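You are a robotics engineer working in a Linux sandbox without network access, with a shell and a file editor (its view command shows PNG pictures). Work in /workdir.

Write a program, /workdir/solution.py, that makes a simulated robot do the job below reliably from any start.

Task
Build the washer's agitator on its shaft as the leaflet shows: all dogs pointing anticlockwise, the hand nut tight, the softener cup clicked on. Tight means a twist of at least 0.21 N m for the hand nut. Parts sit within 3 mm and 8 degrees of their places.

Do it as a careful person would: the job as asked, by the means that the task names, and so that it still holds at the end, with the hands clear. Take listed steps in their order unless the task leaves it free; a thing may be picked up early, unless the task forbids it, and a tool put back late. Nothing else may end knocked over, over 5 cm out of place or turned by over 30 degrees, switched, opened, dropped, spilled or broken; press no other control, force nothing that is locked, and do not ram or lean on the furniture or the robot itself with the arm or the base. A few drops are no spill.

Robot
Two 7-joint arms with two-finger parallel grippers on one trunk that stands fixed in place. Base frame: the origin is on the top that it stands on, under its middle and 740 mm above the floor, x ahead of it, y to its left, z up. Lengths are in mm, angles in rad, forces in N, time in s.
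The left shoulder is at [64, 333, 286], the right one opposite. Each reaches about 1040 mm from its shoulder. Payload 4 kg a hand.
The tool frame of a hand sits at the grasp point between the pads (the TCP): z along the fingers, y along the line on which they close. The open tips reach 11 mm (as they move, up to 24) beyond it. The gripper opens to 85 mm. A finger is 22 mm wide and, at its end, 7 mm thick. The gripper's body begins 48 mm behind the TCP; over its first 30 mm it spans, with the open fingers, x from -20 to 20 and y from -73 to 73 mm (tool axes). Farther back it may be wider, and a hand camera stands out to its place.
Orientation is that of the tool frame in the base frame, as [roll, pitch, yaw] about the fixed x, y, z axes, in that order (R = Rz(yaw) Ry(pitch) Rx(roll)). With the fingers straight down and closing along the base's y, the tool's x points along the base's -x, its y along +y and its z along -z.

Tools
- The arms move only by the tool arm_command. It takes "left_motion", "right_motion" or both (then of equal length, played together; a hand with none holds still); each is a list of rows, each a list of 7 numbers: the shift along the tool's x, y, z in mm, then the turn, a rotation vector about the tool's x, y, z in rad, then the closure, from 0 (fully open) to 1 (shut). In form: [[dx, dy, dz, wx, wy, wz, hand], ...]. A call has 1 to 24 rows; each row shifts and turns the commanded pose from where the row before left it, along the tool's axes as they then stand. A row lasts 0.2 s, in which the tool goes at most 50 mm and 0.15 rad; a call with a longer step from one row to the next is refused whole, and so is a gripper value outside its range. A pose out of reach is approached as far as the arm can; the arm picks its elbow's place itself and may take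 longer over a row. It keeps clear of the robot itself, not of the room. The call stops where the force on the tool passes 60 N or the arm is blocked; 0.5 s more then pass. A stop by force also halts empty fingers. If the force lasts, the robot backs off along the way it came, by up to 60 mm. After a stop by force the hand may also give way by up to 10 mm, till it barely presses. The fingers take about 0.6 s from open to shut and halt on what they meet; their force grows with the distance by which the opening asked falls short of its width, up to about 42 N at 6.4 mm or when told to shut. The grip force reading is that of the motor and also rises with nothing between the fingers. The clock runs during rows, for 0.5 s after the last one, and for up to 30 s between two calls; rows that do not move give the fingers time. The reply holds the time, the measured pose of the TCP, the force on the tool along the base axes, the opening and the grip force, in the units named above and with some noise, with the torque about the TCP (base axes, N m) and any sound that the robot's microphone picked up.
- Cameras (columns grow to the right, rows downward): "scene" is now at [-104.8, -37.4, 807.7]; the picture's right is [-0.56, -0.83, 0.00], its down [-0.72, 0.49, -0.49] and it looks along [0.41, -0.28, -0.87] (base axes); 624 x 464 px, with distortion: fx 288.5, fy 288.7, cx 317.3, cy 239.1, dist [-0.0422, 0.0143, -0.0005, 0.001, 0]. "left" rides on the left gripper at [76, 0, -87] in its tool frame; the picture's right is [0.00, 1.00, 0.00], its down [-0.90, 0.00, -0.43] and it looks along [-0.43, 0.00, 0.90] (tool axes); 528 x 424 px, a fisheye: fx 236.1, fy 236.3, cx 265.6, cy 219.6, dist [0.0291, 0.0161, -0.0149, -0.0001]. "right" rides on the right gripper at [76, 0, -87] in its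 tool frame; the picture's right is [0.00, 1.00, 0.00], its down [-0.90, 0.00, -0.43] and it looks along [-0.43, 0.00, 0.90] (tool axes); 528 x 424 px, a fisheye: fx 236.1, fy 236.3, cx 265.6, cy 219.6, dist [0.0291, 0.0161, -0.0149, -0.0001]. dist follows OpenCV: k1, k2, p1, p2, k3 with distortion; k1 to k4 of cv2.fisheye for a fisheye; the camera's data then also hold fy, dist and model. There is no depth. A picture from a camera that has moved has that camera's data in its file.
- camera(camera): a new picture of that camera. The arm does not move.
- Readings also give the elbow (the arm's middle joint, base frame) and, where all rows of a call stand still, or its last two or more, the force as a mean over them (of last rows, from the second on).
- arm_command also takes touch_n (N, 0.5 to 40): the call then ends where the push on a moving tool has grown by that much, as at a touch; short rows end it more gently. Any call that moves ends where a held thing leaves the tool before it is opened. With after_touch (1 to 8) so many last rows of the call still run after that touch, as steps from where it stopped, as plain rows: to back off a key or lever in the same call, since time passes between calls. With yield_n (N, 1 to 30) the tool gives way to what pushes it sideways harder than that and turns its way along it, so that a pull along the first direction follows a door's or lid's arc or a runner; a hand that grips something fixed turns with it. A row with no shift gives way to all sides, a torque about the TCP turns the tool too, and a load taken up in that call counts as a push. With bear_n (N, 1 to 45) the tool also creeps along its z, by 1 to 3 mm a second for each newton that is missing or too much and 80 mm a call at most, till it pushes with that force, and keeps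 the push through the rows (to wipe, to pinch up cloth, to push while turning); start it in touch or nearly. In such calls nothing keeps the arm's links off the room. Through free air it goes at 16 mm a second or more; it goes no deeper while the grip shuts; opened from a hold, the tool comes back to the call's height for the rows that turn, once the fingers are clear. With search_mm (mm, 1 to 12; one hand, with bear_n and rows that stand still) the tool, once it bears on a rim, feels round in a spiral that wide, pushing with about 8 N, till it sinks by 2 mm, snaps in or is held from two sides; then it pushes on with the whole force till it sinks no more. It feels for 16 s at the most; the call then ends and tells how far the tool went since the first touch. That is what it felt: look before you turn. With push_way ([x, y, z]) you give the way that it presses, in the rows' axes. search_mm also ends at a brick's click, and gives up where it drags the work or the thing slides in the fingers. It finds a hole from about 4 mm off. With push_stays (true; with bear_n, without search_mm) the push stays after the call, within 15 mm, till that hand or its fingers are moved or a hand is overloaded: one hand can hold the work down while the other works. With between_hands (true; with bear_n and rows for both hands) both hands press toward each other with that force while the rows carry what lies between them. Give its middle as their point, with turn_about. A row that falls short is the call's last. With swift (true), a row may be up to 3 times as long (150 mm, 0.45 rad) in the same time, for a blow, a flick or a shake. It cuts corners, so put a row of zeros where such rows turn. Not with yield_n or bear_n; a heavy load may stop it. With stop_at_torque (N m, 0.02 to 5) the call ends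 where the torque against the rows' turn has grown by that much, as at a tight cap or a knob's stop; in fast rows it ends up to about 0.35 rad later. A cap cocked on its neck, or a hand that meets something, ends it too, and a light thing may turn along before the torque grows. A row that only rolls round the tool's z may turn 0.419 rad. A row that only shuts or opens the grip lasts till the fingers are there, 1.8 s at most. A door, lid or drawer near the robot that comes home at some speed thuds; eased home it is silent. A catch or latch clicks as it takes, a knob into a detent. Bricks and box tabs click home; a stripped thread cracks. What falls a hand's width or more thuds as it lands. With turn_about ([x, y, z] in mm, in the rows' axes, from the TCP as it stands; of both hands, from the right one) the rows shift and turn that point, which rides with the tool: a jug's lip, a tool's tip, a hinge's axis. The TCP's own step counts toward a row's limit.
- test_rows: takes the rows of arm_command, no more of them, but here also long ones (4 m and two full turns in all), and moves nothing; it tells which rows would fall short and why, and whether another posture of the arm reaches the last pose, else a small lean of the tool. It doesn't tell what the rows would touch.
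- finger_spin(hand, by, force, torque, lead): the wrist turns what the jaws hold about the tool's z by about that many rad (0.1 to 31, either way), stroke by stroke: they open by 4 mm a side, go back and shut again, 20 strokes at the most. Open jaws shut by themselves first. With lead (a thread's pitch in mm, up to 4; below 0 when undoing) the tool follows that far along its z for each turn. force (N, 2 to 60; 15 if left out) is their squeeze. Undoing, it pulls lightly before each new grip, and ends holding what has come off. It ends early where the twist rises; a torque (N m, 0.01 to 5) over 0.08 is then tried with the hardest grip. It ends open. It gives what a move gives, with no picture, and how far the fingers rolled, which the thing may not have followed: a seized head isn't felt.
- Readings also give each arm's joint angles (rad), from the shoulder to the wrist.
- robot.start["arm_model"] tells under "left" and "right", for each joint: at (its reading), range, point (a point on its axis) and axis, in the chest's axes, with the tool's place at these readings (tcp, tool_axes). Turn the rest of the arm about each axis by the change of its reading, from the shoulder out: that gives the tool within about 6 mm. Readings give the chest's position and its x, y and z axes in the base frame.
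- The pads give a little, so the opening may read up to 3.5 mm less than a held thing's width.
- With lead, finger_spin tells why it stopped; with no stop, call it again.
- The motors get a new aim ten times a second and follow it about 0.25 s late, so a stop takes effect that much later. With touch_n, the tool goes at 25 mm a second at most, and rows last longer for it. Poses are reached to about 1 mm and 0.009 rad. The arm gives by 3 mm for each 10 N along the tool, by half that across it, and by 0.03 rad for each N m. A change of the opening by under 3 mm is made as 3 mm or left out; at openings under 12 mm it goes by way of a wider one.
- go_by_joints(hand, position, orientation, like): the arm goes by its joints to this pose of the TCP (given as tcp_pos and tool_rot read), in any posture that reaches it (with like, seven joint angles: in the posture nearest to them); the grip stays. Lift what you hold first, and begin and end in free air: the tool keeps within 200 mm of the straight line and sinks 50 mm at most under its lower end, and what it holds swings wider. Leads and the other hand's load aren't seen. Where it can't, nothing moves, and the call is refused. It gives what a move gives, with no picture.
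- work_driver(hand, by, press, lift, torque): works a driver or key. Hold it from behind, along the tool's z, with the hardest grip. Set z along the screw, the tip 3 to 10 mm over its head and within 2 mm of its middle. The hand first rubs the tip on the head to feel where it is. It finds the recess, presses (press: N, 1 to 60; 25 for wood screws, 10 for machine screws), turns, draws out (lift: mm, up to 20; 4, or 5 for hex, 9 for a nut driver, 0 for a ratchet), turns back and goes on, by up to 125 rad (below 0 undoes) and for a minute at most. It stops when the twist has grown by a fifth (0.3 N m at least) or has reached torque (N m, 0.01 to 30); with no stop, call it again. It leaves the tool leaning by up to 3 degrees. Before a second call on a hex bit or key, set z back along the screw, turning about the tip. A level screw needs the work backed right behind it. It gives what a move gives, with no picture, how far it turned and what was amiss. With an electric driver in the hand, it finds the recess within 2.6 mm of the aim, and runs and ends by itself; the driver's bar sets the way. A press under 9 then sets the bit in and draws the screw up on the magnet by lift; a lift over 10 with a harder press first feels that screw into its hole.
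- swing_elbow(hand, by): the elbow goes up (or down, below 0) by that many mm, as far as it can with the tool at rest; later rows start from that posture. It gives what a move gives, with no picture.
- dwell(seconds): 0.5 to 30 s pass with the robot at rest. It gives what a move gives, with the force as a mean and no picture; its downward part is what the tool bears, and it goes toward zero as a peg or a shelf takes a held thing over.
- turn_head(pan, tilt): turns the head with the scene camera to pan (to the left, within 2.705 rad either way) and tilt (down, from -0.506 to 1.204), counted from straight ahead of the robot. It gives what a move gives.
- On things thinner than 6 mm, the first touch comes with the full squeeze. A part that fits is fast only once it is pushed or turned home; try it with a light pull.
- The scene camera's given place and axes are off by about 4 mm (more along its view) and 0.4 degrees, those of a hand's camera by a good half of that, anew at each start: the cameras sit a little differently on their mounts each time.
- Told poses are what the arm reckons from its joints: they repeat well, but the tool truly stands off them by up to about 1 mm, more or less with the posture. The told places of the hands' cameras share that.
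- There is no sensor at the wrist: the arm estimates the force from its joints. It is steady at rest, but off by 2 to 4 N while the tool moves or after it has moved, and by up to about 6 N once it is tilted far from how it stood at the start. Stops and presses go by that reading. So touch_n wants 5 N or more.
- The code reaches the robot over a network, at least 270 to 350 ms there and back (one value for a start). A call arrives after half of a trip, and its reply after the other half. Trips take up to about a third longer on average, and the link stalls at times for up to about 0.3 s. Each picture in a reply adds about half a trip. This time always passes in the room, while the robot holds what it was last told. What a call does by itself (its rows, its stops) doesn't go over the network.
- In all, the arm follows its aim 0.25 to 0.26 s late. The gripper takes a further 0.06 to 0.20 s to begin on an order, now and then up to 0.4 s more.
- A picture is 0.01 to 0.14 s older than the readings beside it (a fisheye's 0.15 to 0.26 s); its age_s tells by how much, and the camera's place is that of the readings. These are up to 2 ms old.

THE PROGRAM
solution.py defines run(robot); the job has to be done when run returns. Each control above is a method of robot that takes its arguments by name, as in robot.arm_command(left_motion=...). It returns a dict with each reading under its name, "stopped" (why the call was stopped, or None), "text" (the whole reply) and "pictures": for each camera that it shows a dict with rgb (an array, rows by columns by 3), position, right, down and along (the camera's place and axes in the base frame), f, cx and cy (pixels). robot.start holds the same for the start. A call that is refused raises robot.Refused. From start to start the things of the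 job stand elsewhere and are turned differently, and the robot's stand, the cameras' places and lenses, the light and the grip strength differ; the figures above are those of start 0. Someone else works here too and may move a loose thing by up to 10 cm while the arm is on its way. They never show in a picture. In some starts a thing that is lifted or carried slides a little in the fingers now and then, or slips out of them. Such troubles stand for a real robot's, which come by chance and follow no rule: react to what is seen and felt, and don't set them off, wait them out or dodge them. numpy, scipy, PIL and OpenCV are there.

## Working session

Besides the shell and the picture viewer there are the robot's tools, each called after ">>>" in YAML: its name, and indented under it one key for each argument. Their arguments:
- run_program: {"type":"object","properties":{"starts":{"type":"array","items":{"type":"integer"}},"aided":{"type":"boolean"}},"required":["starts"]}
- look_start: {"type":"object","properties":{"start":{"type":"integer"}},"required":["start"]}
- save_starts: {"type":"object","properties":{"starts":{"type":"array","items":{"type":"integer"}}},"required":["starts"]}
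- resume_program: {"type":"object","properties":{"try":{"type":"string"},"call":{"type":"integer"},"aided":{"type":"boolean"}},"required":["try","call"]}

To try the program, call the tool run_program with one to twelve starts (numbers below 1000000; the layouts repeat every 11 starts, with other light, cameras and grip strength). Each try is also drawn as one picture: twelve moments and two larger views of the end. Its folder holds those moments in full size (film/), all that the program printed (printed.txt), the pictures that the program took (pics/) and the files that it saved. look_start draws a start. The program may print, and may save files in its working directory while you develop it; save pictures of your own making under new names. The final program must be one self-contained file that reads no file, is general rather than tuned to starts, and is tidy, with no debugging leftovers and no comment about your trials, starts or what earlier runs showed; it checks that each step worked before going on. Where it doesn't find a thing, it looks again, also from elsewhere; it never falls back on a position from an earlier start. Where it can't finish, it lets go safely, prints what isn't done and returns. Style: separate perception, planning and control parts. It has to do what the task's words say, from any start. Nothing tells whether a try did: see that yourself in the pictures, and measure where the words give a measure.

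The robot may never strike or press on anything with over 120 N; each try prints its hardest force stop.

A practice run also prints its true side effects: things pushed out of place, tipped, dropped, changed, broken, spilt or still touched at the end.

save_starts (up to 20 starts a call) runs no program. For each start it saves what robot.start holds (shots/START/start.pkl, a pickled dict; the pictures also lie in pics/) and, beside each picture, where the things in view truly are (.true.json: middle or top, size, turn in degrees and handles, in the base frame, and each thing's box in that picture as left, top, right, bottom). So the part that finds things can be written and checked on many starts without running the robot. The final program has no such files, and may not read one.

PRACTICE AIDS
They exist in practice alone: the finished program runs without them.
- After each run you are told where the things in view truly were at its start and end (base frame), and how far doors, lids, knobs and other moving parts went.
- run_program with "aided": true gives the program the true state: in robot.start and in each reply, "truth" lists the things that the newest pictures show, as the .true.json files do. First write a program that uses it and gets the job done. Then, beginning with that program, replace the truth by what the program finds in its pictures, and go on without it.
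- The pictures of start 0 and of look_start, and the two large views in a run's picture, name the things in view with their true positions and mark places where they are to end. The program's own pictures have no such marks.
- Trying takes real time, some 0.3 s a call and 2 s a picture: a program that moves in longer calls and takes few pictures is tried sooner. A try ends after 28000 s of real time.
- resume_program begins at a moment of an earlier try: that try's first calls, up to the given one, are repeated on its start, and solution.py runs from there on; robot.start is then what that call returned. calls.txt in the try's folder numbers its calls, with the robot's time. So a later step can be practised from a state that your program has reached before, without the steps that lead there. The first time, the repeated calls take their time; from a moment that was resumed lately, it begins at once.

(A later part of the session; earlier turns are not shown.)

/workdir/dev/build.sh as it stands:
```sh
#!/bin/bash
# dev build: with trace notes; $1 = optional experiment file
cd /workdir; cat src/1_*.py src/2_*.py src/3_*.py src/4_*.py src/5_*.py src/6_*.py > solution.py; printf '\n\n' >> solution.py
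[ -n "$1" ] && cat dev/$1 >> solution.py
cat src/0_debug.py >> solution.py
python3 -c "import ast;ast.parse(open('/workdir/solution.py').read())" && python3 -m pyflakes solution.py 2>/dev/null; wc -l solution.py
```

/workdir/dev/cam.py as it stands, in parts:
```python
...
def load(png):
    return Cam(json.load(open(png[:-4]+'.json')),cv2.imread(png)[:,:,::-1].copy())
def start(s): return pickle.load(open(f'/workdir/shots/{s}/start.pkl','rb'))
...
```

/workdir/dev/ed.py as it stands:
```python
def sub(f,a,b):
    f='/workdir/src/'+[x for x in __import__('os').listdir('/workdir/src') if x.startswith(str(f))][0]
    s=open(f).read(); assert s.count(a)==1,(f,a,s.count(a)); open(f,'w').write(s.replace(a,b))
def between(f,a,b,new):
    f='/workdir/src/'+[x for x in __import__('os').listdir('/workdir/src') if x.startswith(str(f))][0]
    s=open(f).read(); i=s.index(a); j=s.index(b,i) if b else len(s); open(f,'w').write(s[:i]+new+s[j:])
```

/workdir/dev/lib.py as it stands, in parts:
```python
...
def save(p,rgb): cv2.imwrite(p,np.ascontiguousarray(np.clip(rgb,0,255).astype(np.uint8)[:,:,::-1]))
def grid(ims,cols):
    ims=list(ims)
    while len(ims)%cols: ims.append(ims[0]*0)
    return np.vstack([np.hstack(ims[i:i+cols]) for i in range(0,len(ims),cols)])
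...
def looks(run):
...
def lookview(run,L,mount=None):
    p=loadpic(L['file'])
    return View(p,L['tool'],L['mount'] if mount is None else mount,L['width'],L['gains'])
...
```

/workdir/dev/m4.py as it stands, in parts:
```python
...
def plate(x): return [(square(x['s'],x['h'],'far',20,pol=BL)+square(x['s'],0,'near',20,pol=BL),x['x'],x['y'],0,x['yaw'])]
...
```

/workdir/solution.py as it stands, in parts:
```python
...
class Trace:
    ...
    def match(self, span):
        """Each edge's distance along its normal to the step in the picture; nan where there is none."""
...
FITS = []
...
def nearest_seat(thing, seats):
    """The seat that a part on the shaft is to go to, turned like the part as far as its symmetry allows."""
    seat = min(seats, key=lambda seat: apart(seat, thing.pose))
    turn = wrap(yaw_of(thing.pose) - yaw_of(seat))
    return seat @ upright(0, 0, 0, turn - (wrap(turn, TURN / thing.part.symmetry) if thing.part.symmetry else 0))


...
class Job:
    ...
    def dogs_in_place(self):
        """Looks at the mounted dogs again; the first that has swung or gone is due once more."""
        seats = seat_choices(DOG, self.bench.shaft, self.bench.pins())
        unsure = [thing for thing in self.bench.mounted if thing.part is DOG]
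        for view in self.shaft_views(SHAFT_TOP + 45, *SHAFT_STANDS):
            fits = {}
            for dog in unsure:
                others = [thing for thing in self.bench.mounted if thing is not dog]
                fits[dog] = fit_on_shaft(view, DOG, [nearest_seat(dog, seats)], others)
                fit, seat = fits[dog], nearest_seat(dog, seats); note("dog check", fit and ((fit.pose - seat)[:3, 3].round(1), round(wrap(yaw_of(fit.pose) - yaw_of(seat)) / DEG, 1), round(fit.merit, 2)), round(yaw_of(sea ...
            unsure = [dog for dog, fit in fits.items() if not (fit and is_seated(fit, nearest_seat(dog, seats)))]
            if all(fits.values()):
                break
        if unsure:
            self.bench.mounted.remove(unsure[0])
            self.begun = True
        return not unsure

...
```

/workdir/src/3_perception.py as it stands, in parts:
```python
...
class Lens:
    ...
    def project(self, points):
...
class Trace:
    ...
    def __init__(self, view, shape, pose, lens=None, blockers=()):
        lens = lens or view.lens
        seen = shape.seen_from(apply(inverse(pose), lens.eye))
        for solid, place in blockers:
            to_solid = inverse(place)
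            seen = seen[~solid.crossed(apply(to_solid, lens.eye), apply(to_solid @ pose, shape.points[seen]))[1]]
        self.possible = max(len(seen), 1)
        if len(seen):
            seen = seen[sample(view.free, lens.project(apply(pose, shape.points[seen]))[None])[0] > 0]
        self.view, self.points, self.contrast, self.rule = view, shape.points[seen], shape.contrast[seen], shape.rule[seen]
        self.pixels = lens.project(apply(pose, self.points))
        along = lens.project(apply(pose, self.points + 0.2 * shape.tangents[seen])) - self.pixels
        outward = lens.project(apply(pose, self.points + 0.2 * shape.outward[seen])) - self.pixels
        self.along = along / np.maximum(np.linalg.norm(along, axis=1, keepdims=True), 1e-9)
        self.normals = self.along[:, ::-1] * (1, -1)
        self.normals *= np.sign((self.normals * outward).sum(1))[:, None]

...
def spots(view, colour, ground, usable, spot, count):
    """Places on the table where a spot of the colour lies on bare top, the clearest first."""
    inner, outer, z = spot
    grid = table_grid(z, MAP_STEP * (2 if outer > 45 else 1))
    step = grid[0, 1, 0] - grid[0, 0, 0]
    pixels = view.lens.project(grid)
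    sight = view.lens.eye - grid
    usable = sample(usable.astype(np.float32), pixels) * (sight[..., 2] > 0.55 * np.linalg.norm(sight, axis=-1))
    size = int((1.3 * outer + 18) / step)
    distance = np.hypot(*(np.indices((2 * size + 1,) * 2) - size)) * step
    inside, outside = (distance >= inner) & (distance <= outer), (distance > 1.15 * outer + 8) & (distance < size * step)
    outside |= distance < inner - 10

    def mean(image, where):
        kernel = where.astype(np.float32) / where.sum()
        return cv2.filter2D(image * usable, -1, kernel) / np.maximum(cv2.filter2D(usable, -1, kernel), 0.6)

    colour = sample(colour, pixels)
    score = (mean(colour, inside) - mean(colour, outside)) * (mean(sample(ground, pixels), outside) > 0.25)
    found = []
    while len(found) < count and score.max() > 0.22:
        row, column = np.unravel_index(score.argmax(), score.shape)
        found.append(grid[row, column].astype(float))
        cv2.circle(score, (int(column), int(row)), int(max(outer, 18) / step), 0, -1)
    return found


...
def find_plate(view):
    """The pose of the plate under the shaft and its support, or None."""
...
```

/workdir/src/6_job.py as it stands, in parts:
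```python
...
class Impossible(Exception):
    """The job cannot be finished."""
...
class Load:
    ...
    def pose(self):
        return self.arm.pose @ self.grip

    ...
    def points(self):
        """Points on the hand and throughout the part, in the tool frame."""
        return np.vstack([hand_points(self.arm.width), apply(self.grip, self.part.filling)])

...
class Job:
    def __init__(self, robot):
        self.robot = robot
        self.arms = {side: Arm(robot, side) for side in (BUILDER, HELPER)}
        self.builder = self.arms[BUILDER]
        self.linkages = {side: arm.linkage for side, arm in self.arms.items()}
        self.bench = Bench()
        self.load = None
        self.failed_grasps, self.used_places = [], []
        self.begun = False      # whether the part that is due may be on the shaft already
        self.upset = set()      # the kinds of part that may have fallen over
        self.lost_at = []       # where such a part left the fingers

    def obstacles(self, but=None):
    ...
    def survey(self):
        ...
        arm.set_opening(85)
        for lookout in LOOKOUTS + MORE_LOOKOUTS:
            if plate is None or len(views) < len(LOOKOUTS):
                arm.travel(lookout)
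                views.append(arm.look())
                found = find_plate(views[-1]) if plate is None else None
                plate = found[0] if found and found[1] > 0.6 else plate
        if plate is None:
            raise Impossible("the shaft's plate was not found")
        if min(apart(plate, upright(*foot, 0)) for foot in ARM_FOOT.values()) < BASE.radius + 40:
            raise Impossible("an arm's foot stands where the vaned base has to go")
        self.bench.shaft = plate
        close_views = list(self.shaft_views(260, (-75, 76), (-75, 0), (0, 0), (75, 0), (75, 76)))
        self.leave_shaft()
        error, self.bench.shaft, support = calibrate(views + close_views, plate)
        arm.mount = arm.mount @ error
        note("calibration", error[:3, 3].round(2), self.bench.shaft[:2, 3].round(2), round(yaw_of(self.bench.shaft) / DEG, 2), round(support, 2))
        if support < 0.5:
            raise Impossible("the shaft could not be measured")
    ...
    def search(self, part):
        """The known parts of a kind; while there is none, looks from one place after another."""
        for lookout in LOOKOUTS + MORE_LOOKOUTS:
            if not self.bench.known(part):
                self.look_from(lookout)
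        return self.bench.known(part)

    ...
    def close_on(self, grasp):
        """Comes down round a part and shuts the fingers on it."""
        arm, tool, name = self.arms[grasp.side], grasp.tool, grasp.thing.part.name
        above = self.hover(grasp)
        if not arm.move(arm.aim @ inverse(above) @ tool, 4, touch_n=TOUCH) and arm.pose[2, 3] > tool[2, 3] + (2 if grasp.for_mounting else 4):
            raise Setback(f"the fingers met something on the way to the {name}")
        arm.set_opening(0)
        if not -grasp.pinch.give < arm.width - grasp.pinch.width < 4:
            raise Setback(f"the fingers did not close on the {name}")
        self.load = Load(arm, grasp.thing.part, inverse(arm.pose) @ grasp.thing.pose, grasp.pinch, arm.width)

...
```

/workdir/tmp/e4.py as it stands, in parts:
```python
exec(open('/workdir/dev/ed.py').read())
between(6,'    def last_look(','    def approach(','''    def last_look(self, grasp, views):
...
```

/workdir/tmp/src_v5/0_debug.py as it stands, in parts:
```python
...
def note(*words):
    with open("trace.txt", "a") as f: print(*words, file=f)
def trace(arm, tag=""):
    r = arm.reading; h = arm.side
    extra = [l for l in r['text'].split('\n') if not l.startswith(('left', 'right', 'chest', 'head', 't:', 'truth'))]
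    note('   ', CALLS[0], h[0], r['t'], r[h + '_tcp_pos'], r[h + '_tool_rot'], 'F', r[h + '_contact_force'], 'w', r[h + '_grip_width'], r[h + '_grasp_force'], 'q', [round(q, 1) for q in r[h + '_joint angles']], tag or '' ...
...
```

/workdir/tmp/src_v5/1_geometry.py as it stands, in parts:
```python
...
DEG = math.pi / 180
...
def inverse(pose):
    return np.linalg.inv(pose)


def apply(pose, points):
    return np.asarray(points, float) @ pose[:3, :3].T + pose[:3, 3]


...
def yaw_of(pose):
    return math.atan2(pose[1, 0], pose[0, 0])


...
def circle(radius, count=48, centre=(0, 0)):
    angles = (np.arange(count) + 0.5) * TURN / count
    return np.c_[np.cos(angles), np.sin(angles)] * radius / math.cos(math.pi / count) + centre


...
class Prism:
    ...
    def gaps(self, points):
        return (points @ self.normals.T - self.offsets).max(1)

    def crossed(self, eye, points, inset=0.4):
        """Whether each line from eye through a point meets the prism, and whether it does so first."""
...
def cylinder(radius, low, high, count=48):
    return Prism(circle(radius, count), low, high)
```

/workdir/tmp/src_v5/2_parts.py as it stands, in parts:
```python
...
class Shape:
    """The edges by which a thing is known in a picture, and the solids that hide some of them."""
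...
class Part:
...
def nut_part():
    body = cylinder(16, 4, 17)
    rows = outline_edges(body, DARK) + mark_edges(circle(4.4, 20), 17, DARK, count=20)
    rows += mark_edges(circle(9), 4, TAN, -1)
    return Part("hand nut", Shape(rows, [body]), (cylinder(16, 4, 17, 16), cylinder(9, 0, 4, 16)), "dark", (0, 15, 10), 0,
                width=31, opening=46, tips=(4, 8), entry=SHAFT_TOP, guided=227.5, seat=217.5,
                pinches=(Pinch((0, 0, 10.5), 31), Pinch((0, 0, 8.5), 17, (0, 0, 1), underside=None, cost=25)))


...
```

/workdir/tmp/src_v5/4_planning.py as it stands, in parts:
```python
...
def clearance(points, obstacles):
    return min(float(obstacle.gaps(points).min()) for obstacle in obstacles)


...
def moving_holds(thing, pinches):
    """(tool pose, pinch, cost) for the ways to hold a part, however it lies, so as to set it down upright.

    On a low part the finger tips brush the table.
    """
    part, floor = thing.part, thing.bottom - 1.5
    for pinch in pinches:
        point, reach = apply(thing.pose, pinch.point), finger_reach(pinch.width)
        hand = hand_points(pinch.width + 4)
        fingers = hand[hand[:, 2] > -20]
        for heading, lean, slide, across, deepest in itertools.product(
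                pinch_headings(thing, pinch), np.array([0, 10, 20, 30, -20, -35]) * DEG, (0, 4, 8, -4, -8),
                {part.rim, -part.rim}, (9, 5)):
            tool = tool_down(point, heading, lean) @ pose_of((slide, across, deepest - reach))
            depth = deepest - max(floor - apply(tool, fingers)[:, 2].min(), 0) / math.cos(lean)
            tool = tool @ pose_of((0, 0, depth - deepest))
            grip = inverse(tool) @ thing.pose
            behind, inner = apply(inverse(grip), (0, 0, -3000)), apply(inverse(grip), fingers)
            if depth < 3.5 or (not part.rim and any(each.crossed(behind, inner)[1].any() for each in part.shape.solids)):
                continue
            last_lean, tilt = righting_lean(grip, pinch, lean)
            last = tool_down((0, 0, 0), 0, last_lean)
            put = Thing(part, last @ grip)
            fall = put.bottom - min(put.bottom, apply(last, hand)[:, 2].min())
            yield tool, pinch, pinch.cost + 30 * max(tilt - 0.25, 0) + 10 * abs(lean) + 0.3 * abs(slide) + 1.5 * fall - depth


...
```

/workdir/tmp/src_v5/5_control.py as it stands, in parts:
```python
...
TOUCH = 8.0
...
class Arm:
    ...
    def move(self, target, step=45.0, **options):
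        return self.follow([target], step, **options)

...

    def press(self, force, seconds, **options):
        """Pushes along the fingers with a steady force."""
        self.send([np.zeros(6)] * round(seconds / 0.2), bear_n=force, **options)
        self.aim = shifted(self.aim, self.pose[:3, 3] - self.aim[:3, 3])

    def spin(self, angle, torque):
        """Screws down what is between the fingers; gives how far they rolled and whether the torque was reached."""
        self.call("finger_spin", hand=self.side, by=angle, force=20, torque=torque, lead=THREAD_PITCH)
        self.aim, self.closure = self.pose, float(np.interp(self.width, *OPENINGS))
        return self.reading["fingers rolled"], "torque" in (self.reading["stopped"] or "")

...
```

>>> run_program:
  starts: [55,56,57,58,60,61,62,63,64,65]

```text
start 55: the program ran to its end; ended at 937 s after 407 calls; force stops 0; side effects: none; picture: runs/038_start55/film.png
truly, at the start (base frame, mm): vaned base middle [171.0, -612.0, 83.0], turned 70.0 degrees; thrust ring middle [323.0, -410.0, 4.0], turned 33.0 degrees; spiral auger middle [165.0, -35.0, 47.0], turned 94.0 degrees; drive cam middle [321.0, -46.0, 12.0], turned 97.0 degrees; agitator dog middle [68.0, 118.0, 9.0], turned 15.0 degrees; agitator dog middle [386.0, -222.0, 9.0], turned -106.0 degrees; agitator dog middle [311.0, 223.0, 9.0], turned 51.0 degrees; agitator dog middle [416.0, -110.0, 9.0], turned -92.0 degrees; dog retainer middle [378.0, -551.0, 8.0], turned -159.0 degrees; hand nut middle [401.0, -276.0, 9.0], turned -53.0 degrees; softener cup middle [417.0, 99.0, 48.0], turned 148.0 degrees
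truly, at the end (base frame, mm): vaned base middle [200.0, -250.0, 95.0], turned 180.0 degrees; thrust ring middle [201.0, -250.0, 93.0], turned 102.0 degrees; spiral auger middle [200.0, -251.0, 144.0], turned 51.0 degrees; drive cam middle [201.0, -251.0, 189.0], turned 90.0 degrees; agitator dog middle [207.0, -282.0, 192.0], turned -88.0 degrees; agitator dog middle [169.0, -258.0, 192.0], turned 177.0 degrees; agitator dog middle [194.0, -219.0, 192.0], turned 89.0 degrees; agitator dog middle [232.0, -244.0, 192.0], turned 0.0 degrees; dog retainer middle [200.0, -250.0, 209.0], turned -100.0 degrees; hand nut middle [200.0, -250.0, 226.0], turned -71.0 degrees; softener cup middle [200.0, -251.0, 232.0], turned 133.0 degrees
Trying again: the fingers did not close on the auger.
The agitator is built.
calls 407

start 56: the program ran to its end; ended at 1016 s after 499 calls; force stops 0; side effects: none; picture: runs/038_start56/film.png
truly, at the start (base frame, mm): vaned base middle [187.0, -560.0, 83.0], turned 75.0 degrees; thrust ring middle [404.0, -223.0, 4.0], turned 0.0 degrees; spiral auger middle [136.0, 12.0, 47.0], turned 93.0 degrees; drive cam middle [366.0, -56.0, 12.0], turned -138.0 degrees; agitator dog middle [388.0, 173.0, 9.0], turned -22.0 degrees; agitator dog middle [234.0, -29.0, 9.0], turned 180.0 degrees; agitator dog middle [318.0, 114.0, 9.0], turned -21.0 degrees; agitator dog middle [430.0, -154.0, 9.0], turned 163.0 degrees; dog retainer middle [379.0, -556.0, 8.0], turned 21.0 degrees; hand nut middle [379.0, 95.0, 9.0], turned -67.0 degrees; softener cup middle [201.0, 236.0, 48.0], turned -74.0 degrees
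truly, at the end (base frame, mm): vaned base middle [200.0, -250.0, 95.0], turned 179.0 degrees; thrust ring middle [201.0, -249.0, 93.0], turned 14.0 degrees; spiral auger middle [200.0, -250.0, 144.0], turned 49.0 degrees; drive cam middle [201.0, -250.0, 189.0], turned 180.0 degrees; agitator dog middle [232.0, -243.0, 192.0], turned -3.0 degrees; agitator dog middle [193.0, -219.0, 192.0], turned 91.0 degrees; agitator dog middle [207.0, -281.0, 192.0], turned -89.0 degrees; agitator dog middle [169.0, -257.0, 192.0], turned -179.0 degrees; dog retainer middle [200.0, -250.0, 209.0], turned 75.0 degrees; hand nut middle [200.0, -250.0, 226.0], turned -122.0 degrees; softener cup middle [200.0, -250.0, 232.0], turned -119.0 degrees
Trying again: the part slipped out of the fingers.
The agitator is built.
calls 499

start 57: the program ran to its end; ended at 1190 s after 546 calls; force stops 0; side effects: none; picture: runs/038_start57/film.png
truly, at the start (base frame, mm): vaned base middle [196.0, -531.0, 83.0], turned -179.0 degrees; thrust ring middle [377.0, -250.0, 4.0], turned 72.0 degrees; spiral auger middle [242.0, 17.0, 47.0], turned 91.0 degrees; drive cam middle [407.0, -9.0, 12.0], turned 87.0 degrees; agitator dog middle [390.0, -124.0, 9.0], turned -91.0 degrees; agitator dog middle [317.0, -77.0, 9.0], turned 88.0 degrees; agitator dog middle [25.0, -208.0, 9.0], turned 118.0 degrees; agitator dog middle [358.0, 93.0, 9.0], turned 139.0 degrees; dog retainer middle [367.0, -478.0, 8.0], turned -154.0 degrees; hand nut middle [411.0, -346.0, 9.0], turned -134.0 degrees; softener cup middle [140.0, 195.0, 48.0], turned 142.0 degrees
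truly, at the end (base frame, mm): vaned base middle [200.0, -250.0, 95.0], turned -90.0 degrees; spiral auger middle [200.0, -250.0, 144.0], turned 61.0 degrees; drive cam middle [200.0, -250.0, 189.0], turned 90.0 degrees; agitator dog middle [231.0, -242.0, 192.0], turned -1.0 degrees; agitator dog middle [169.0, -257.0, 192.0], turned -177.0 degrees; agitator dog middle [207.0, -281.0, 192.0], turned -88.0 degrees; agitator dog middle [193.0, -218.0, 192.0], turned 89.0 degrees; dog retainer middle [201.0, -250.0, 209.0], turned -95.0 degrees; softener cup middle [200.0, -250.0, 232.0], turned 96.0 degrees
Trying again: the fingers did not close on the dog.
The agitator is built.
calls 546

start 58: the program ran to its end; ended at 974 s after 436 calls; force stops 0; side effects: none; picture: runs/038_start58/film.png
truly, at the start (base frame, mm): vaned base middle [165.0, -663.0, 83.0], turned 125.0 degrees; thrust ring middle [410.0, -284.0, 4.0], turned 130.0 degrees; spiral auger middle [143.0, -9.0, 47.0], turned 75.0 degrees; drive cam middle [375.0, -30.0, 12.0], turned -21.0 degrees; agitator dog middle [420.0, 94.0, 9.0], turned -39.0 degrees; agitator dog middle [341.0, 123.0, 9.0], turned 106.0 degrees; agitator dog middle [249.0, -42.0, 9.0], turned 9.0 degrees; agitator dog middle [392.0, 185.0, 9.0], turned -180.0 degrees; dog retainer middle [387.0, -425.0, 8.0], turned 17.0 degrees; hand nut middle [390.0, -169.0, 9.0], turned -172.0 degrees; softener cup middle [8.0, 138.0, 48.0], turned 0.0 degrees
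truly, at the end (base frame, mm): vaned base middle [200.0, -250.0, 95.0], turned -90.0 degrees; thrust ring middle [200.0, -250.0, 93.0], turned 165.0 degrees; spiral auger middle [201.0, -250.0, 144.0], turned 30.0 degrees; drive cam middle [199.0, -250.0, 189.0], turned 0.0 degrees; agitator dog middle [207.0, -281.0, 192.0], turned -90.0 degrees; agitator dog middle [169.0, -257.0, 192.0], turned -179.0 degrees; agitator dog middle [231.0, -242.0, 192.0], turned -1.0 degrees; agitator dog middle [192.0, -218.0, 192.0], turned 90.0 degrees; dog retainer middle [200.0, -250.0, 209.0], turned 62.0 degrees; hand nut middle [200.0, -250.0, 226.0], turned 152.0 degrees; softener cup middle [201.0, -250.0, 232.0], turned -60.0 degrees
Trying again: the fingers did not close on the dog.
The agitator is built.
calls 436

start 60: the program ran to its end; ended at 810 s after 376 calls; force stops 0; side effects: none; picture: runs/038_start60/film.png
truly, at the start (base frame, mm): vaned base middle [205.0, -593.0, 83.0], turned -146.0 degrees; thrust ring middle [360.0, -354.0, 4.0], turned 2.0 degrees; spiral auger middle [130.0, -38.0, 47.0], turned 87.0 degrees; drive cam middle [361.0, -70.0, 12.0], turned -74.0 degrees; agitator dog middle [320.0, 158.0, 9.0], turned -22.0 degrees; agitator dog middle [233.0, -72.0, 9.0], turned 1.0 degrees; agitator dog middle [368.0, -268.0, 9.0], turned 170.0 degrees; agitator dog middle [234.0, -115.0, 9.0], turned 99.0 degrees; dog retainer middle [428.0, -520.0, 8.0], turned 14.0 degrees; hand nut middle [402.0, -169.0, 9.0], turned -39.0 degrees; softener cup middle [165.0, 180.0, 48.0], turned -9.0 degrees
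truly, at the end (base frame, mm): vaned base middle [200.0, -250.0, 95.0], turned -91.0 degrees; thrust ring middle [201.0, -249.0, 93.0], turned 33.0 degrees; spiral auger middle [200.0, -251.0, 144.0], turned 43.0 degrees; drive cam middle [200.0, -250.0, 189.0], turned -91.0 degrees; agitator dog middle [207.0, -282.0, 192.0], turned -91.0 degrees; agitator dog middle [232.0, -244.0, 192.0], turned -1.0 degrees; agitator dog middle [194.0, -219.0, 192.0], turned 89.0 degrees; agitator dog middle [169.0, -257.0, 192.0], turned -180.0 degrees; dog retainer middle [200.0, -250.0, 209.0], turned 74.0 degrees; hand nut middle [200.0, -250.0, 226.0], turned -72.0 degrees; softener cup middle [200.0, -251.0, 232.0], turned -54.0 degrees
The agitator is built.
calls 376

start 61: the program ran to its end; ended at 896 s after 394 calls; force stops 0; side effects: none; picture: runs/038_start61/film.png
truly, at the start (base frame, mm): vaned base middle [197.0, -617.0, 83.0], turned -38.0 degrees; thrust ring middle [399.0, -327.0, 4.0], turned 79.0 degrees; spiral auger middle [60.0, 146.0, 47.0], turned 24.0 degrees; drive cam middle [312.0, -41.0, 12.0], turned -152.0 degrees; agitator dog middle [393.0, -179.0, 9.0], turned -138.0 degrees; agitator dog middle [406.0, -39.0, 9.0], turned -32.0 degrees; agitator dog middle [379.0, -224.0, 9.0], turned 121.0 degrees; agitator dog middle [318.0, 133.0, 9.0], turned -94.0 degrees; dog retainer middle [406.0, -446.0, 8.0], turned -12.0 degrees; hand nut middle [82.0, -74.0, 9.0], turned -141.0 degrees; softener cup middle [221.0, 105.0, 48.0], turned -10.0 degrees
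truly, at the end (base frame, mm): vaned base middle [200.0, -250.0, 95.0], turned 89.0 degrees; spiral auger middle [200.0, -249.0, 144.0], turned -37.0 degrees; hand nut middle [200.0, -250.0, 226.0], turned -126.0 degrees; softener cup middle [200.0, -249.0, 232.0], turned -55.0 degrees
The agitator is built.
calls 394

start 62: the program ran to its end; ended at 939 s after 448 calls; force stops 0; side effects: none; picture: runs/038_start62/film.png
truly, at the start (base frame, mm): vaned base middle [182.0, -548.0, 83.0], turned 146.0 degrees; thrust ring middle [391.0, -313.0, 4.0], turned 47.0 degrees; spiral auger middle [193.0, 15.0, 47.0], turned 82.0 degrees; drive cam middle [408.0, 29.0, 12.0], turned -17.0 degrees; agitator dog middle [358.0, -75.0, 9.0], turned -13.0 degrees; agitator dog middle [355.0, 164.0, 9.0], turned 73.0 degrees; agitator dog middle [209.0, 170.0, 9.0], turned 32.0 degrees; agitator dog middle [393.0, 227.0, 9.0], turned 38.0 degrees; dog retainer middle [396.0, -447.0, 8.0], turned 124.0 degrees; hand nut middle [314.0, 41.0, 9.0], turned 133.0 degrees; softener cup middle [114.0, 170.0, 48.0], turned -19.0 degrees
truly, at the end (base frame, mm): vaned base middle [200.0, -250.0, 95.0], turned -90.0 degrees; thrust ring middle [201.0, -249.0, 93.0], turned 91.0 degrees; spiral auger middle [200.0, -250.0, 144.0], turned 36.0 degrees; drive cam middle [201.0, -250.0, 189.0], turned 0.0 degrees; agitator dog middle [208.0, -282.0, 192.0], turned -91.0 degrees; agitator dog middle [193.0, -219.0, 192.0], turned 91.0 degrees; agitator dog middle [169.0, -258.0, 192.0], turned 180.0 degrees; agitator dog middle [232.0, -243.0, 192.0], turned 1.0 degrees; dog retainer middle [200.0, -250.0, 209.0], turned 168.0 degrees; hand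 nut middle [200.0, -250.0, 226.0], turned 65.0 degrees; softener cup middle [200.0, -250.0, 232.0], turned -64.0 degrees
Trying again: the fingers did not close on the thrust ring.
The agitator is built.
calls 448

start 63: the program ran to its end; ended at 1262 s after 557 calls; force stops 0; side effects: none; picture: runs/038_start63/film.png
truly, at the start (base frame, mm): vaned base middle [206.0, -544.0, 83.0], turned 99.0 degrees; thrust ring middle [394.0, -278.0, 4.0], turned 162.0 degrees; spiral auger middle [193.0, -77.0, 47.0], turned -73.0 degrees; drive cam middle [357.0, -29.0, 12.0], turned 16.0 degrees; agitator dog middle [396.0, -152.0, 9.0], turned -62.0 degrees; agitator dog middle [334.0, 75.0, 9.0], turned -130.0 degrees; agitator dog middle [311.0, 136.0, 9.0], turned -63.0 degrees; agitator dog middle [68.0, -62.0, 9.0], turned 179.0 degrees; dog retainer middle [395.0, -461.0, 8.0], turned -153.0 degrees; hand nut middle [402.0, 168.0, 9.0], turned 115.0 degrees; softener cup middle [122.0, 194.0, 48.0], turned 62.0 degrees
truly, at the end (base frame, mm): vaned base middle [200.0, -250.0, 95.0], turned -179.0 degrees; spiral auger middle [200.0, -250.0, 144.0], turned -116.0 degrees; agitator dog middle [169.0, -258.0, 192.0], turned -180.0 degrees; hand nut middle [200.0, -250.0, 226.0], turned 51.0 degrees; softener cup middle [200.0, -250.0, 232.0], turned 32.0 degrees
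Trying again: the part slipped out of the fingers.
Trying again: the part slipped out of the fingers.
The agitator is built.
calls 557

start 64: the program ran to its end; ended at 1067 s after 490 calls; force stops 0; side effects: none; picture: runs/038_start64/film.png
truly, at the start (base frame, mm): vaned base middle [165.0, -526.0, 83.0], turned 177.0 degrees; thrust ring middle [399.0, -286.0, 4.0], turned 17.0 degrees; spiral auger middle [152.0, -24.0, 47.0], turned 95.0 degrees; drive cam middle [340.0, -35.0, 12.0], turned -62.0 degrees; agitator dog middle [357.0, 105.0, 9.0], turned -8.0 degrees; agitator dog middle [348.0, 179.0, 9.0], turned -146.0 degrees; agitator dog middle [356.0, -121.0, 9.0], turned -49.0 degrees; agitator dog middle [278.0, 79.0, 9.0], turned 50.0 degrees; dog retainer middle [357.0, -398.0, 8.0], turned 16.0 degrees; hand nut middle [381.0, -209.0, 9.0], turned 174.0 degrees; softener cup middle [180.0, 170.0, 48.0], turned 15.0 degrees
truly, at the end (base frame, mm): vaned base middle [200.0, -250.0, 95.0], turned -89.0 degrees; thrust ring middle [201.0, -249.0, 93.0], turned 42.0 degrees; spiral auger middle [200.0, -250.0, 144.0], turned 66.0 degrees; drive cam middle [200.0, -251.0, 189.0], turned -89.0 degrees; agitator dog middle [169.0, -258.0, 192.0], turned -179.0 degrees; agitator dog middle [193.0, -219.0, 192.0], turned 92.0 degrees; agitator dog middle [208.0, -282.0, 192.0], turned -93.0 degrees; agitator dog middle [231.0, -243.0, 192.0], turned 1.0 degrees; dog retainer middle [200.0, -250.0, 209.0], turned 61.0 degrees; hand nut middle [200.0, -250.0, 226.0], turned 157.0 degrees; softener cup middle [200.0, -250.0, 232.0], turned -30.0 degrees
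Trying again: the fingers did not close on the dog.
The agitator is built.
calls 490

start 65: the program ran to its end; ended at 857 s after 387 calls; force stops 0; side effects: none; picture: runs/038_start65/film.png
truly, at the start (base frame, mm): vaned base middle [189.0, -579.0, 83.0], turned 164.0 degrees; thrust ring middle [395.0, -275.0, 4.0], turned 166.0 degrees; spiral auger middle [140.0, -3.0, 47.0], turned 89.0 degrees; drive cam middle [363.0, -62.0, 12.0], turned 166.0 degrees; agitator dog middle [359.0, 147.0, 9.0], turned 24.0 degrees; agitator dog middle [261.0, 37.0, 9.0], turned 40.0 degrees; agitator dog middle [282.0, 159.0, 9.0], turned 56.0 degrees; agitator dog middle [206.0, -101.0, 9.0], turned 94.0 degrees; dog retainer middle [403.0, -518.0, 8.0], turned -129.0 degrees; hand nut middle [272.0, -56.0, 9.0], turned -70.0 degrees; softener cup middle [121.0, 194.0, 48.0], turned 163.0 degrees
truly, at the end (base frame, mm): vaned base middle [201.0, -250.0, 95.0], turned -90.0 degrees; thrust ring middle [201.0, -249.0, 93.0], turned -179.0 degrees; spiral auger middle [201.0, -251.0, 144.0], turned 44.0 degrees; drive cam middle [201.0, -251.0, 189.0], turned 180.0 degrees; agitator dog middle [208.0, -282.0, 192.0], turned -90.0 degrees; agitator dog middle [232.0, -243.0, 192.0], turned 3.0 degrees; agitator dog middle [169.0, -258.0, 192.0], turned 178.0 degrees; agitator dog middle [194.0, -219.0, 192.0], turned 91.0 degrees; dog retainer middle [201.0, -249.0, 209.0], turned -70.0 degrees; hand nut middle [200.0, -250.0, 226.0], turned -116.0 degrees; softener cup middle [200.0, -251.0, 232.0], turned 133.0 degrees
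The agitator is built.
calls 387
```

>>> look_start:
  start: 59

```text
t: 0.0
left_tcp_pos: [369.7, -70.4, 376.2]
left_tool_rot: [-3.14, 0.0, -3.142]
left_contact_force: [0.0, 0.0, 0.0]
left_moment: [0.0, 0.0, 0.0]
left_grip_width: 85.2
left_grasp_force: 0.0
left_joint angles: [0.979, 0.473, 0.131, 1.018, -0.061, 1.653, 2.274]
left_elbow: [171.9, 173.0, 660.2]
right_tcp_pos: [293.2, -457.0, 427.9]
right_tool_rot: [3.141, -0.002, -3.138]
right_contact_force: [0.0, 0.0, 0.0]
right_moment: [0.0, 0.0, 0.0]
right_grip_width: 85.2
right_grasp_force: 0.1
right_joint angles: [-0.995, -0.112, -0.415, 1.564, -0.044, 1.681, -2.562]
right_elbow: [27.9, -292.0, 703.9]
chest position: [-0.0, -0.0, 285.9]
chest axes: [[1.0, -0.0002, 0.0], [0.0002, 1.0, 0.0], [0.0, 0.0, 1.0]]
head pan, tilt: [-0.658, 1.201]
pictures: runs/039_start59/pics/000_scene.png, runs/039_start59/pics/000_right.png, runs/039_start59/pics/000_left.png
```

```bash
cd /workdir; ls runs | grep 'start4$\|start15$\|start26$\|start37$\|start48$'; python3 - <<'E'
import pickle,json,numpy as np
for s in range(11):
    st=pickle.load(open(f'/workdir/shots/{s}/start.pkl','rb'))
    T=[t for c in ('scene','left','right') for t in json.load(open(f'/workdir/shots/{s}/pics/000_{c}.true.json'))['things']]
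    o={t['name']:(t['centre'],t['yaw']) for t in T if 'dog' not in t['name'] and t['name'] not in('thrust ring','drive cam','spiral auger','hand nut','softener cup')}
    print(s,st['chest position'],np.round(st['arm_model']['right']['point'][0]),o)
E
```

```text
005_start4
006_start4
022_start4
0 [0.0, -0.1, 285.8] [  60. -330. -128.] {'vaned base': ([171.0, -612.0, 83.0], 70.0)}
1 [0.1, -0.0, 285.7] [  60. -330. -128.] {'vaned base': ([187.0, -560.0, 83.0], 75.0)}
2 [0.0, -0.3, 285.8] [  60. -330. -128.] {'vaned base': ([196.0, -531.0, 83.0], -179.0)}
3 [-0.1, 0.1, 285.9] [  60. -330. -128.] {'vaned base': ([165.0, -662.0, 83.0], 125.0)}
4 [-0.1, 0.2, 285.9] [  60. -330. -128.] {'vaned base': ([65.0, -567.0, 83.0], 93.0)}
5 [-0.1, 0.0, 285.8] [  60. -330. -128.] {'vaned base': ([205.0, -593.0, 83.0], -146.0)}
6 [0.0, -0.1, 285.6] [  60. -330. -128.] {'vaned base': ([197.0, -617.0, 83.0], -38.0)}
7 [-0.2, 0.0, 285.7] [  60. -330. -128.] {'vaned base': ([182.0, -548.0, 83.0], 146.0)}
8 [-0.2, 0.0, 285.8] [  60. -330. -128.] {'vaned base': ([206.0, -544.0, 83.0], 99.0)}
9 [0.1, 0.0, 285.9] [  60. -330. -128.] {'vaned base': ([165.0, -526.0, 83.0], 177.0)}
10 [0.1, -0.1, 285.8] [  60. -330. -128.] {'vaned base': ([188.0, -579.0, 83.0], 164.0)}
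```

View /workdir/runs/039_start59/pics/000_scene.png

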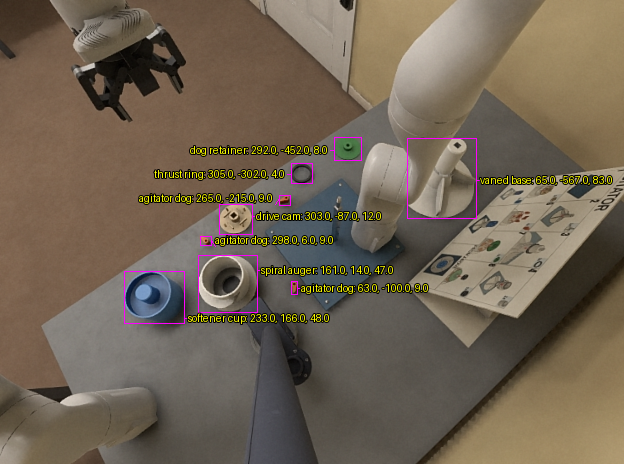

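View /workdir/runs/022_start4/film.png

```text
The path /workdir/runs/022_start4/film.png does not exist. Please provide a valid path.
```

```bash
cd /workdir; for r in 005_start4 006_start4 022_start4; do ls runs/$r runs/$r/pics | head -40 | tr '\n' ' '; echo; tail -5 runs/$r/printed.txt | cut -c1-200; done; grep -v '^    ' runs/022_start4/trace.txt | head -20 | cut -c1-300
```

```text
runs/005_start4: calls.txt film film.png pics printed.txt solution.py  runs/005_start4/pics: 000_left.json 000_left.png 000_right.json 000_right.png 000_scene.json 000_scene.png 
    return self._answer()
           ~~~~~~~~~~~~^^
Refused: it found no way there; nothing moved
runs/006_start4: calls.txt film film.png pics printed.txt solution.py  runs/006_start4/pics: 000_left.json 000_left.png 000_right.json 000_right.png 000_scene.json 000_scene.png 004_left.json 004_left.png 006_left.json 006_left.png 008_left.json 008_left.png 012_left.json 012_left.png 070_left.json 070_left.png 072_left.json 072_left.png 075_left.json 075_left.png 077_left.json 077_left.png 079_left.json 079_left.png 082_left.json 082_left.png 084_left.json 084_left.png 086_left.json 086_left.png 
pic left
 grip  0.85 87.4 [249.8, -149.6, 289.9] 12.9 0.1
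pic left
 grip  0.0 89.5 [249.7, -149.6, 289.9] 84.7 0.2
pic left
runs/022_start4: pics  runs/022_start4/pics: 000_left.json 000_left.png 000_right.json 000_right.png 000_scene.json 000_scene.png tail: cannot open 'runs/022_start4/printed.txt' for reading: No such file or directory
grep: runs/022_start4/trace.txt: No such file or directory
```

```bash
cd /workdir; cat > tmp/e5.py <<'E'
exec(open('/workdir/dev/ed.py').read())
sub(6,'''            raise Impossible("the shaft's plate was not found")
''','''            raise Impossible("the shaft's plate was not found")
        note("plate", plate[:2, 3].round(1))
''')
E
python3 tmp/e5.py; dev/build.sh; python3 - <<'E'
import glob,re
for f in sorted(glob.glob('/workdir/runs/0[23]*/trace.txt')):
    L=open(f).read().split('\n'); part=''; last=''
    if any(l.startswith('LAID') for l in L): continue
    for i,l in enumerate(L):
        if l.startswith('approach'): part=l.split()[1]
        if not l.startswith('    '): last=l[:12]
        if 'left the tool' in l: print(f.split('/')[3],part,re.search(r'\[.*?\]',l).group(0),last)
E
grep -h -A1 'finger_spin' runs/038_start55/trace.txt | cut -c1-420
```

```text
2030 solution.py
025_start19 drive [201.2, -250.0, 303.3] grip drive c
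025_start21 auger [183.0, -14.7, 364.6] grip auger [
026_start14 vaned [190.5, -618.6, 209.0] carry [209, 
026_start14 dog [387.9, -18.2, 69.9] carry [70, 7
026_start14 dog [315.7, -72.4, 70.3] carry [70, 7
026_start16 dog [229.1, -108.7, 45.3] SETBACK the 
026_start21 softener [243.9, 55.2, 133.2] carry [134, 
028_start46 vaned [195.1, -532.1, 195.0] grip vaned b
028_start46 dog [192.2, -20.2, 69.7] carry [70, 7
028_start47 hand [318.0, -191.0, 111.7] carry [62, 6
028_start52 vaned [205.8, -543.9, 194.4] grip vaned b
033_start51 drive [261.4, 101.0, 60.5] carry [68, 6
036_start47 retainer [357.6, -308.0, 78.5] carry [64, 6
036_start51 thrust [263.2, -213.7, 232.6] carry [57, 5
036_start51 auger [149.5, 27.4, 131.8] carry [135, 
036_start54 dog [297.5, -224.6, 158.8] carry [69, 6
037_start52 softener [261.3, 22.9, 133.7] carry [134, 
037_start54 drive [198.8, -250.2, 254.9] recheck (arr
038_start56 retainer [304.0, -401.4, 63.4] carry [64, 6
038_start63 dog [202.6, -38.9, 58.0] carry [69, 6
038_start63 dog [236.5, -11.8, 62.4] carry [61, 6
    362 r 743.9 [199.8, -249.4, 249.2] [3.138, 0.007, 1.914] F [1.8, 0.1, 0.2] w 45.0 0.0 q [-1.8, -1.1, -0.5, 2.3, -0.5, 1.9, -3.0] finger_spin fingers rolled: 17.453 strokes: 6
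spin 17.453 False
--
    364 r 816.6 [199.8, -249.7, 245.9] [3.135, -0.002, 1.911] F [-0.1, -0.5, -0.3] w 45.0 0.1 q [-1.8, -1.1, -0.5, 2.3, -0.5, 1.9, -3.0] finger_spin fingers rolled: 15.708 strokes: 6
spin 15.708 False
--
    366 r 864.0 [200.3, -249.6, 244.8] [-3.14, 0.007, -2.4] F [0.4, 0.2, 2.8] w 45.0 0.1 q [-1.1, -0.7, -0.8, 2.3, -0.5, 1.4, -1.9] finger_spin fingers rolled: 5.219 strokes: 5 stopped: the twist at the wrist rose to the torque asked for
spin 5.219 True
```

>>> run_program:
  starts: [59]

```text
start 59: the program ran to its end; ended at 33 s after 12 calls; force stops 0; side effects: none; picture: runs/040_start59/film.png
truly, at the start (base frame, mm): vaned base middle [65.0, -567.0, 83.0], turned 93.0 degrees; thrust ring middle [305.0, -302.0, 4.0], turned -108.0 degrees; spiral auger middle [161.0, 14.0, 47.0], turned 72.0 degrees; drive cam middle [303.0, -87.0, 12.0], turned 97.0 degrees; agitator dog middle [63.0, -100.0, 9.0], turned 55.0 degrees; agitator dog middle [-93.0, 27.0, 9.0], turned -16.0 degrees; agitator dog middle [265.0, -215.0, 9.0], turned -9.0 degrees; agitator dog middle [298.0, 6.0, 9.0], turned -74.0 degrees; dog retainer middle [292.0, -452.0, 8.0], turned -13.0 degrees; hand nut middle [133.0, -418.0, 9.0], turned -68.0 degrees; softener cup middle [233.0, 166.0, 48.0], turned 179.0 degrees
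truly, at the end (base frame, mm): vaned base middle [65.0, -567.0, 83.0], turned 93.0 degrees; thrust ring middle [305.0, -302.0, 4.0], turned -108.0 degrees; spiral auger middle [161.0, 14.0, 47.0], turned 72.0 degrees; drive cam middle [303.0, -87.0, 12.0], turned 97.0 degrees; agitator dog middle [63.0, -100.0, 9.0], turned 55.0 degrees; agitator dog middle [265.0, -215.0, 9.0], turned -9.0 degrees; agitator dog middle [298.0, 6.0, 9.0], turned -74.0 degrees; dog retainer middle [292.0, -452.0, 8.0], turned -13.0 degrees; hand nut middle [133.0, -418.0, 9.0], turned -68.0 degrees; softener cup middle [233.0, 166.0, 48.0], turned 179.0 degrees
Stopped: an arm's foot stands where the vaned base has to go. Not mounted: vaned base, thrust ring, auger, drive cam, dog, dog, dog, dog, retainer, hand nut, softener cup.
calls 12
```

```bash
cd /workdir; grep -v '^    ' runs/040_start59/trace.txt; cat > dev/t41.py <<'E'
exec(open('/workdir/dev/lib.py').read())
run='040_start59'
Ls=looks(run); vs=[lookview(run,L) for L in Ls]
ims=[]
for v in vs[:2]:
    r=find_plate(v); print(r and (r[0][:2,3].round(1),round(yaw_of(r[0])/DEG),r[1]))
pl=find_plate(vs[0])[0]
for v in vs[:2]:
    im=np.clip(v.rgb,0,255).astype(np.uint8); im=cv2.resize(im,None,fx=1.5,fy=1.5)
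    for pts,c in ((apply(pl,np.c_[circle(105,72),np.full(72,12)]),(255,255,0)),(np.c_[circle(50,48,(60,-330)),np.full(48,12)],(255,0,0))):
        for p in v.lens.project(pts): cv2.circle(im,tuple((p*1.5).astype(int)),1,c,-1)
    ims.append(im)
save('/workdir/tmp/a.png',grid(ims,2))
E
python3 dev/t41.py
```

```text
plate [  97.  -245.6]
(array([  97. , -245.6]), 0, 0.75)
(array([  97.9, -247. ]), 0, 0.5357142857142857)
```

View /workdir/tmp/a.png

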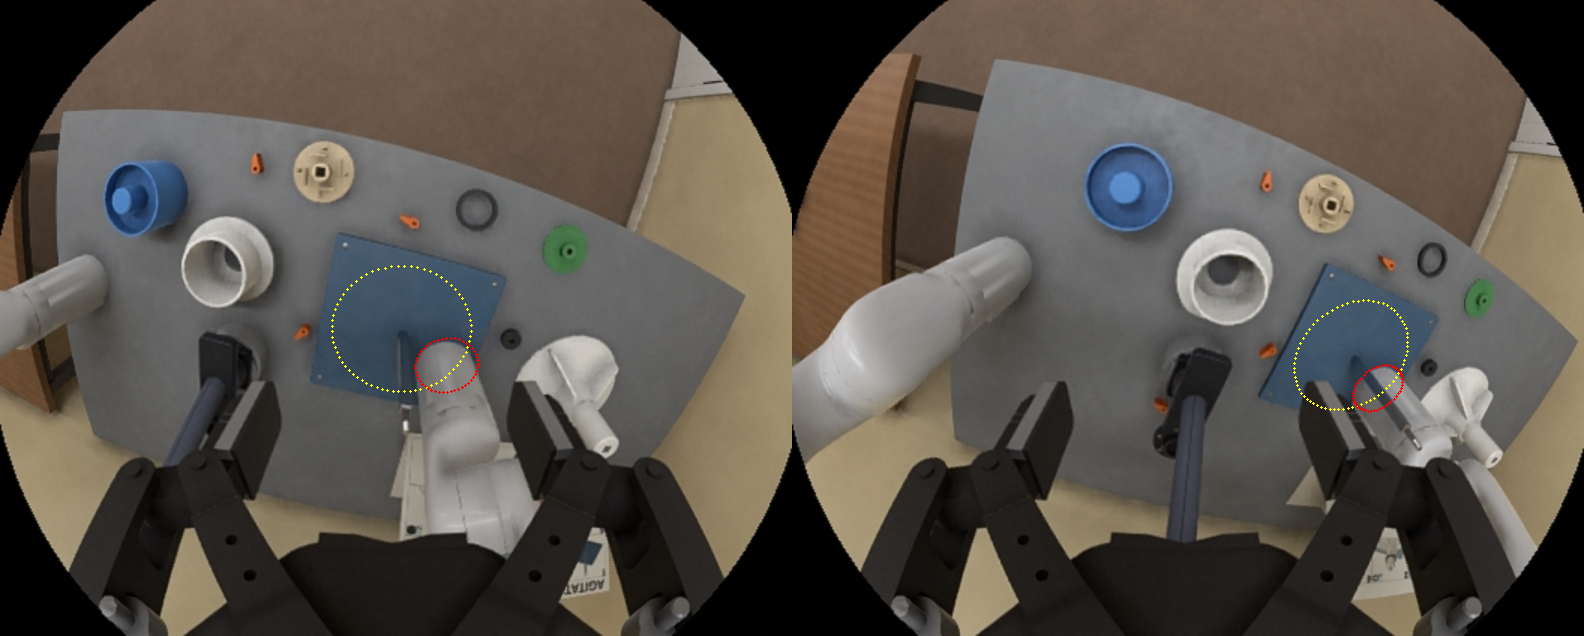

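```bash
cd /workdir; cat > dev/final.py <<'E'
"""builds the final solution.py: the sources without the development notes"""
import glob,re,ast,sys
text=''.join(open(f).read() for f in sorted(glob.glob('/workdir/src/[1-6]_*.py')))
lines=[l for l in text.split('\n') if not re.match(r'\s*(note\(|trace\(|trace_look\(|FITS)',l)]
text=re.sub(r'\n{4,}','\n\n\n','\n'.join(lines)).rstrip('\n')+'\n'
ast.parse(text)
assert not re.search(r'\bnote\(|\btrace\(|trace_look|FITS',text),re.search(r'.*(\bnote\(|\btrace\(|trace_look|FITS).*',text)
open(sys.argv[1] if len(sys.argv)>1 else '/workdir/solution.py','w').write(text)
for i,l in enumerate(text.split('\n'),1):
    if len(l)>120: print('long',i,len(l),l.strip()[:70])
tree=ast.parse(text)
names=[n.name for n in ast.walk(tree) if isinstance(n,(ast.FunctionDef,ast.ClassDef))]+[t.id for n in tree.body if isinstance(n,ast.Assign) for x in n.targets for t in ast.walk(x) if isinstance(t,ast.Name)]
print('unused',[n for n in names if len(re.findall(r'\b'+n+r'\b',text))<2 and not n.startswith('__')],len(text.split('\n')),'lines')
E
cat > tmp/e6.py <<'E'
exec(open('/workdir/dev/ed.py').read())
sub(6,'''                fit, seat = fits[dog], nearest_seat(dog, seats); note("dog check", fit and''','''                note("dog check", (seat := nearest_seat(dog, seats)) is not None and (fit := fits[dog]) and''')
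E
python3 tmp/e6.py; python3 dev/final.py tmp/final.py; python3 -m pyflakes tmp/final.py
```

```text
long 375 122 return Part("hand nut", Shape(rows, [body]), (cylinder(16, 4, 17, 16),
long 570 123 self.view, self.points, self.contrast, self.rule = view, shape.points[
long 695 121 inside, outside = (distance >= inner) & (distance <= outer), (distance
long 1143 121 if depth < 3.5 or (not part.rim and any(each.crossed(behind, inner)[1]
long 1149 125 yield tool, pinch, pinch.cost + 30 * max(tilt - 0.25, 0) + 10 * abs(le
long 1698 142 if not arm.move(arm.aim @ inverse(above) @ tool, 4, touch_n=TOUCH) and
unused ['run'] 1974 lines
python3.13: No module named pyflakes
```

```bash
cd /workdir; cat > tmp/e7.py <<'E'
exec(open('/workdir/dev/ed.py').read())
sub(2,'''    return Part("hand nut", Shape(rows, [body]), (cylinder(16, 4, 17, 16), cylinder(9, 0, 4, 16)), "dark", (0, 15, 10), 0,
                width=31, opening=46,''','''    return Part("hand nut", Shape(rows, [body]), (cylinder(16, 4, 17, 16), cylinder(9, 0, 4, 16)),
                "dark", (0, 15, 10), 0, width=31, opening=46,''')
sub(3,'''        self.view, self.points, self.contrast, self.rule = view, shape.points[seen], shape.contrast[seen], shape.rule[seen]
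''','''        self.view, self.points, self.contrast = view, shape.points[seen], shape.contrast[seen]
''')
sub(3,'''    inside, outside = (distance >= inner) & (distance <= outer), (distance > 1.15 * outer + 8) & (distance < size * step)
    outside |= distance < inner - 10
''','''    inside = (distance >= inner) & (distance <= outer)
    outside = (distance > 1.15 * outer + 8) & (distance < size * step) | (distance < inner - 10)
''')
sub(4,'''            if depth < 3.5 or (not part.rim and any(each.crossed(behind, inner)[1].any() for each in part.shape.solids)):
                continue
''','''            in_the_way = not part.rim and any(solid.crossed(behind, inner)[1].any() for solid in part.shape.solids)
            if depth < 3.5 or in_the_way:
                continue
''')
sub(4,'''            yield tool, pinch, pinch.cost + 30 * max(tilt - 0.25, 0) + 10 * abs(lean) + 0.3 * abs(slide) + 1.5 * fall - depth
''','''            awkwardness = 30 * max(tilt - 0.25, 0) + 10 * abs(lean) + 0.3 * abs(slide) + 1.5 * fall
            yield tool, pinch, pinch.cost + awkwardness - depth
''')
sub(4,'''    return min(float(obstacle.gaps(points).min()) for obstacle in obstacles)''','''    return min((float(obstacle.gaps(points).min()) for obstacle in obstacles), default=math.inf)''')
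sub(5,'self.reading["fingers rolled"],','self.reading.get("fingers rolled", 0.0),')
sub(5,'''    def press(self, force, seconds, **options):''','''    def press(self, force, seconds):''')
sub(5,'bear_n=force, **options)','bear_n=force)')
sub(6,'''        if not arm.move(arm.aim @ inverse(above) @ tool, 4, touch_n=TOUCH) and arm.pose[2, 3] > tool[2, 3] + (2 if grasp.for_mounting else 4):
''','''        touched = not arm.move(arm.aim @ inverse(above) @ tool, 4, touch_n=TOUCH)
        if touched and arm.pose[2, 3] > tool[2, 3] + (2 if grasp.for_mounting else 4):
''')
sub(6,'''        self.failed_grasps, self.used_places = [], []
''','''        self.failed_grasps = []     # a grasp counts as failed from its beginning until it has worked
        self.used_places = []       # where parts have been set down
''')
sub(6,'''        self.begun = False      # whether the part that is due may be on the shaft already
        self.upset = set()      # the kinds of part that may have fallen over
        self.lost_at = []       # where such a part left the fingers
''','''        self.begun = False          # whether the part that is due may be on the shaft already
        self.upset = set()          # the kinds of part that may have fallen over
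        self.lost_at = []           # where such a part left the fingers
''')
E
python3 tmp/e7.py; python3 dev/final.py tmp/final.py; dev/build.sh; grep -n 'tips=(4, 8)' src/2_parts.py
```

```text
unused ['run'] 1978 lines
2034 solution.py
223:                "dark", (0, 15, 10), 0, width=31, opening=46, tips=(4, 8), entry=SHAFT_TOP, guided=227.5, seat=217.5,
```

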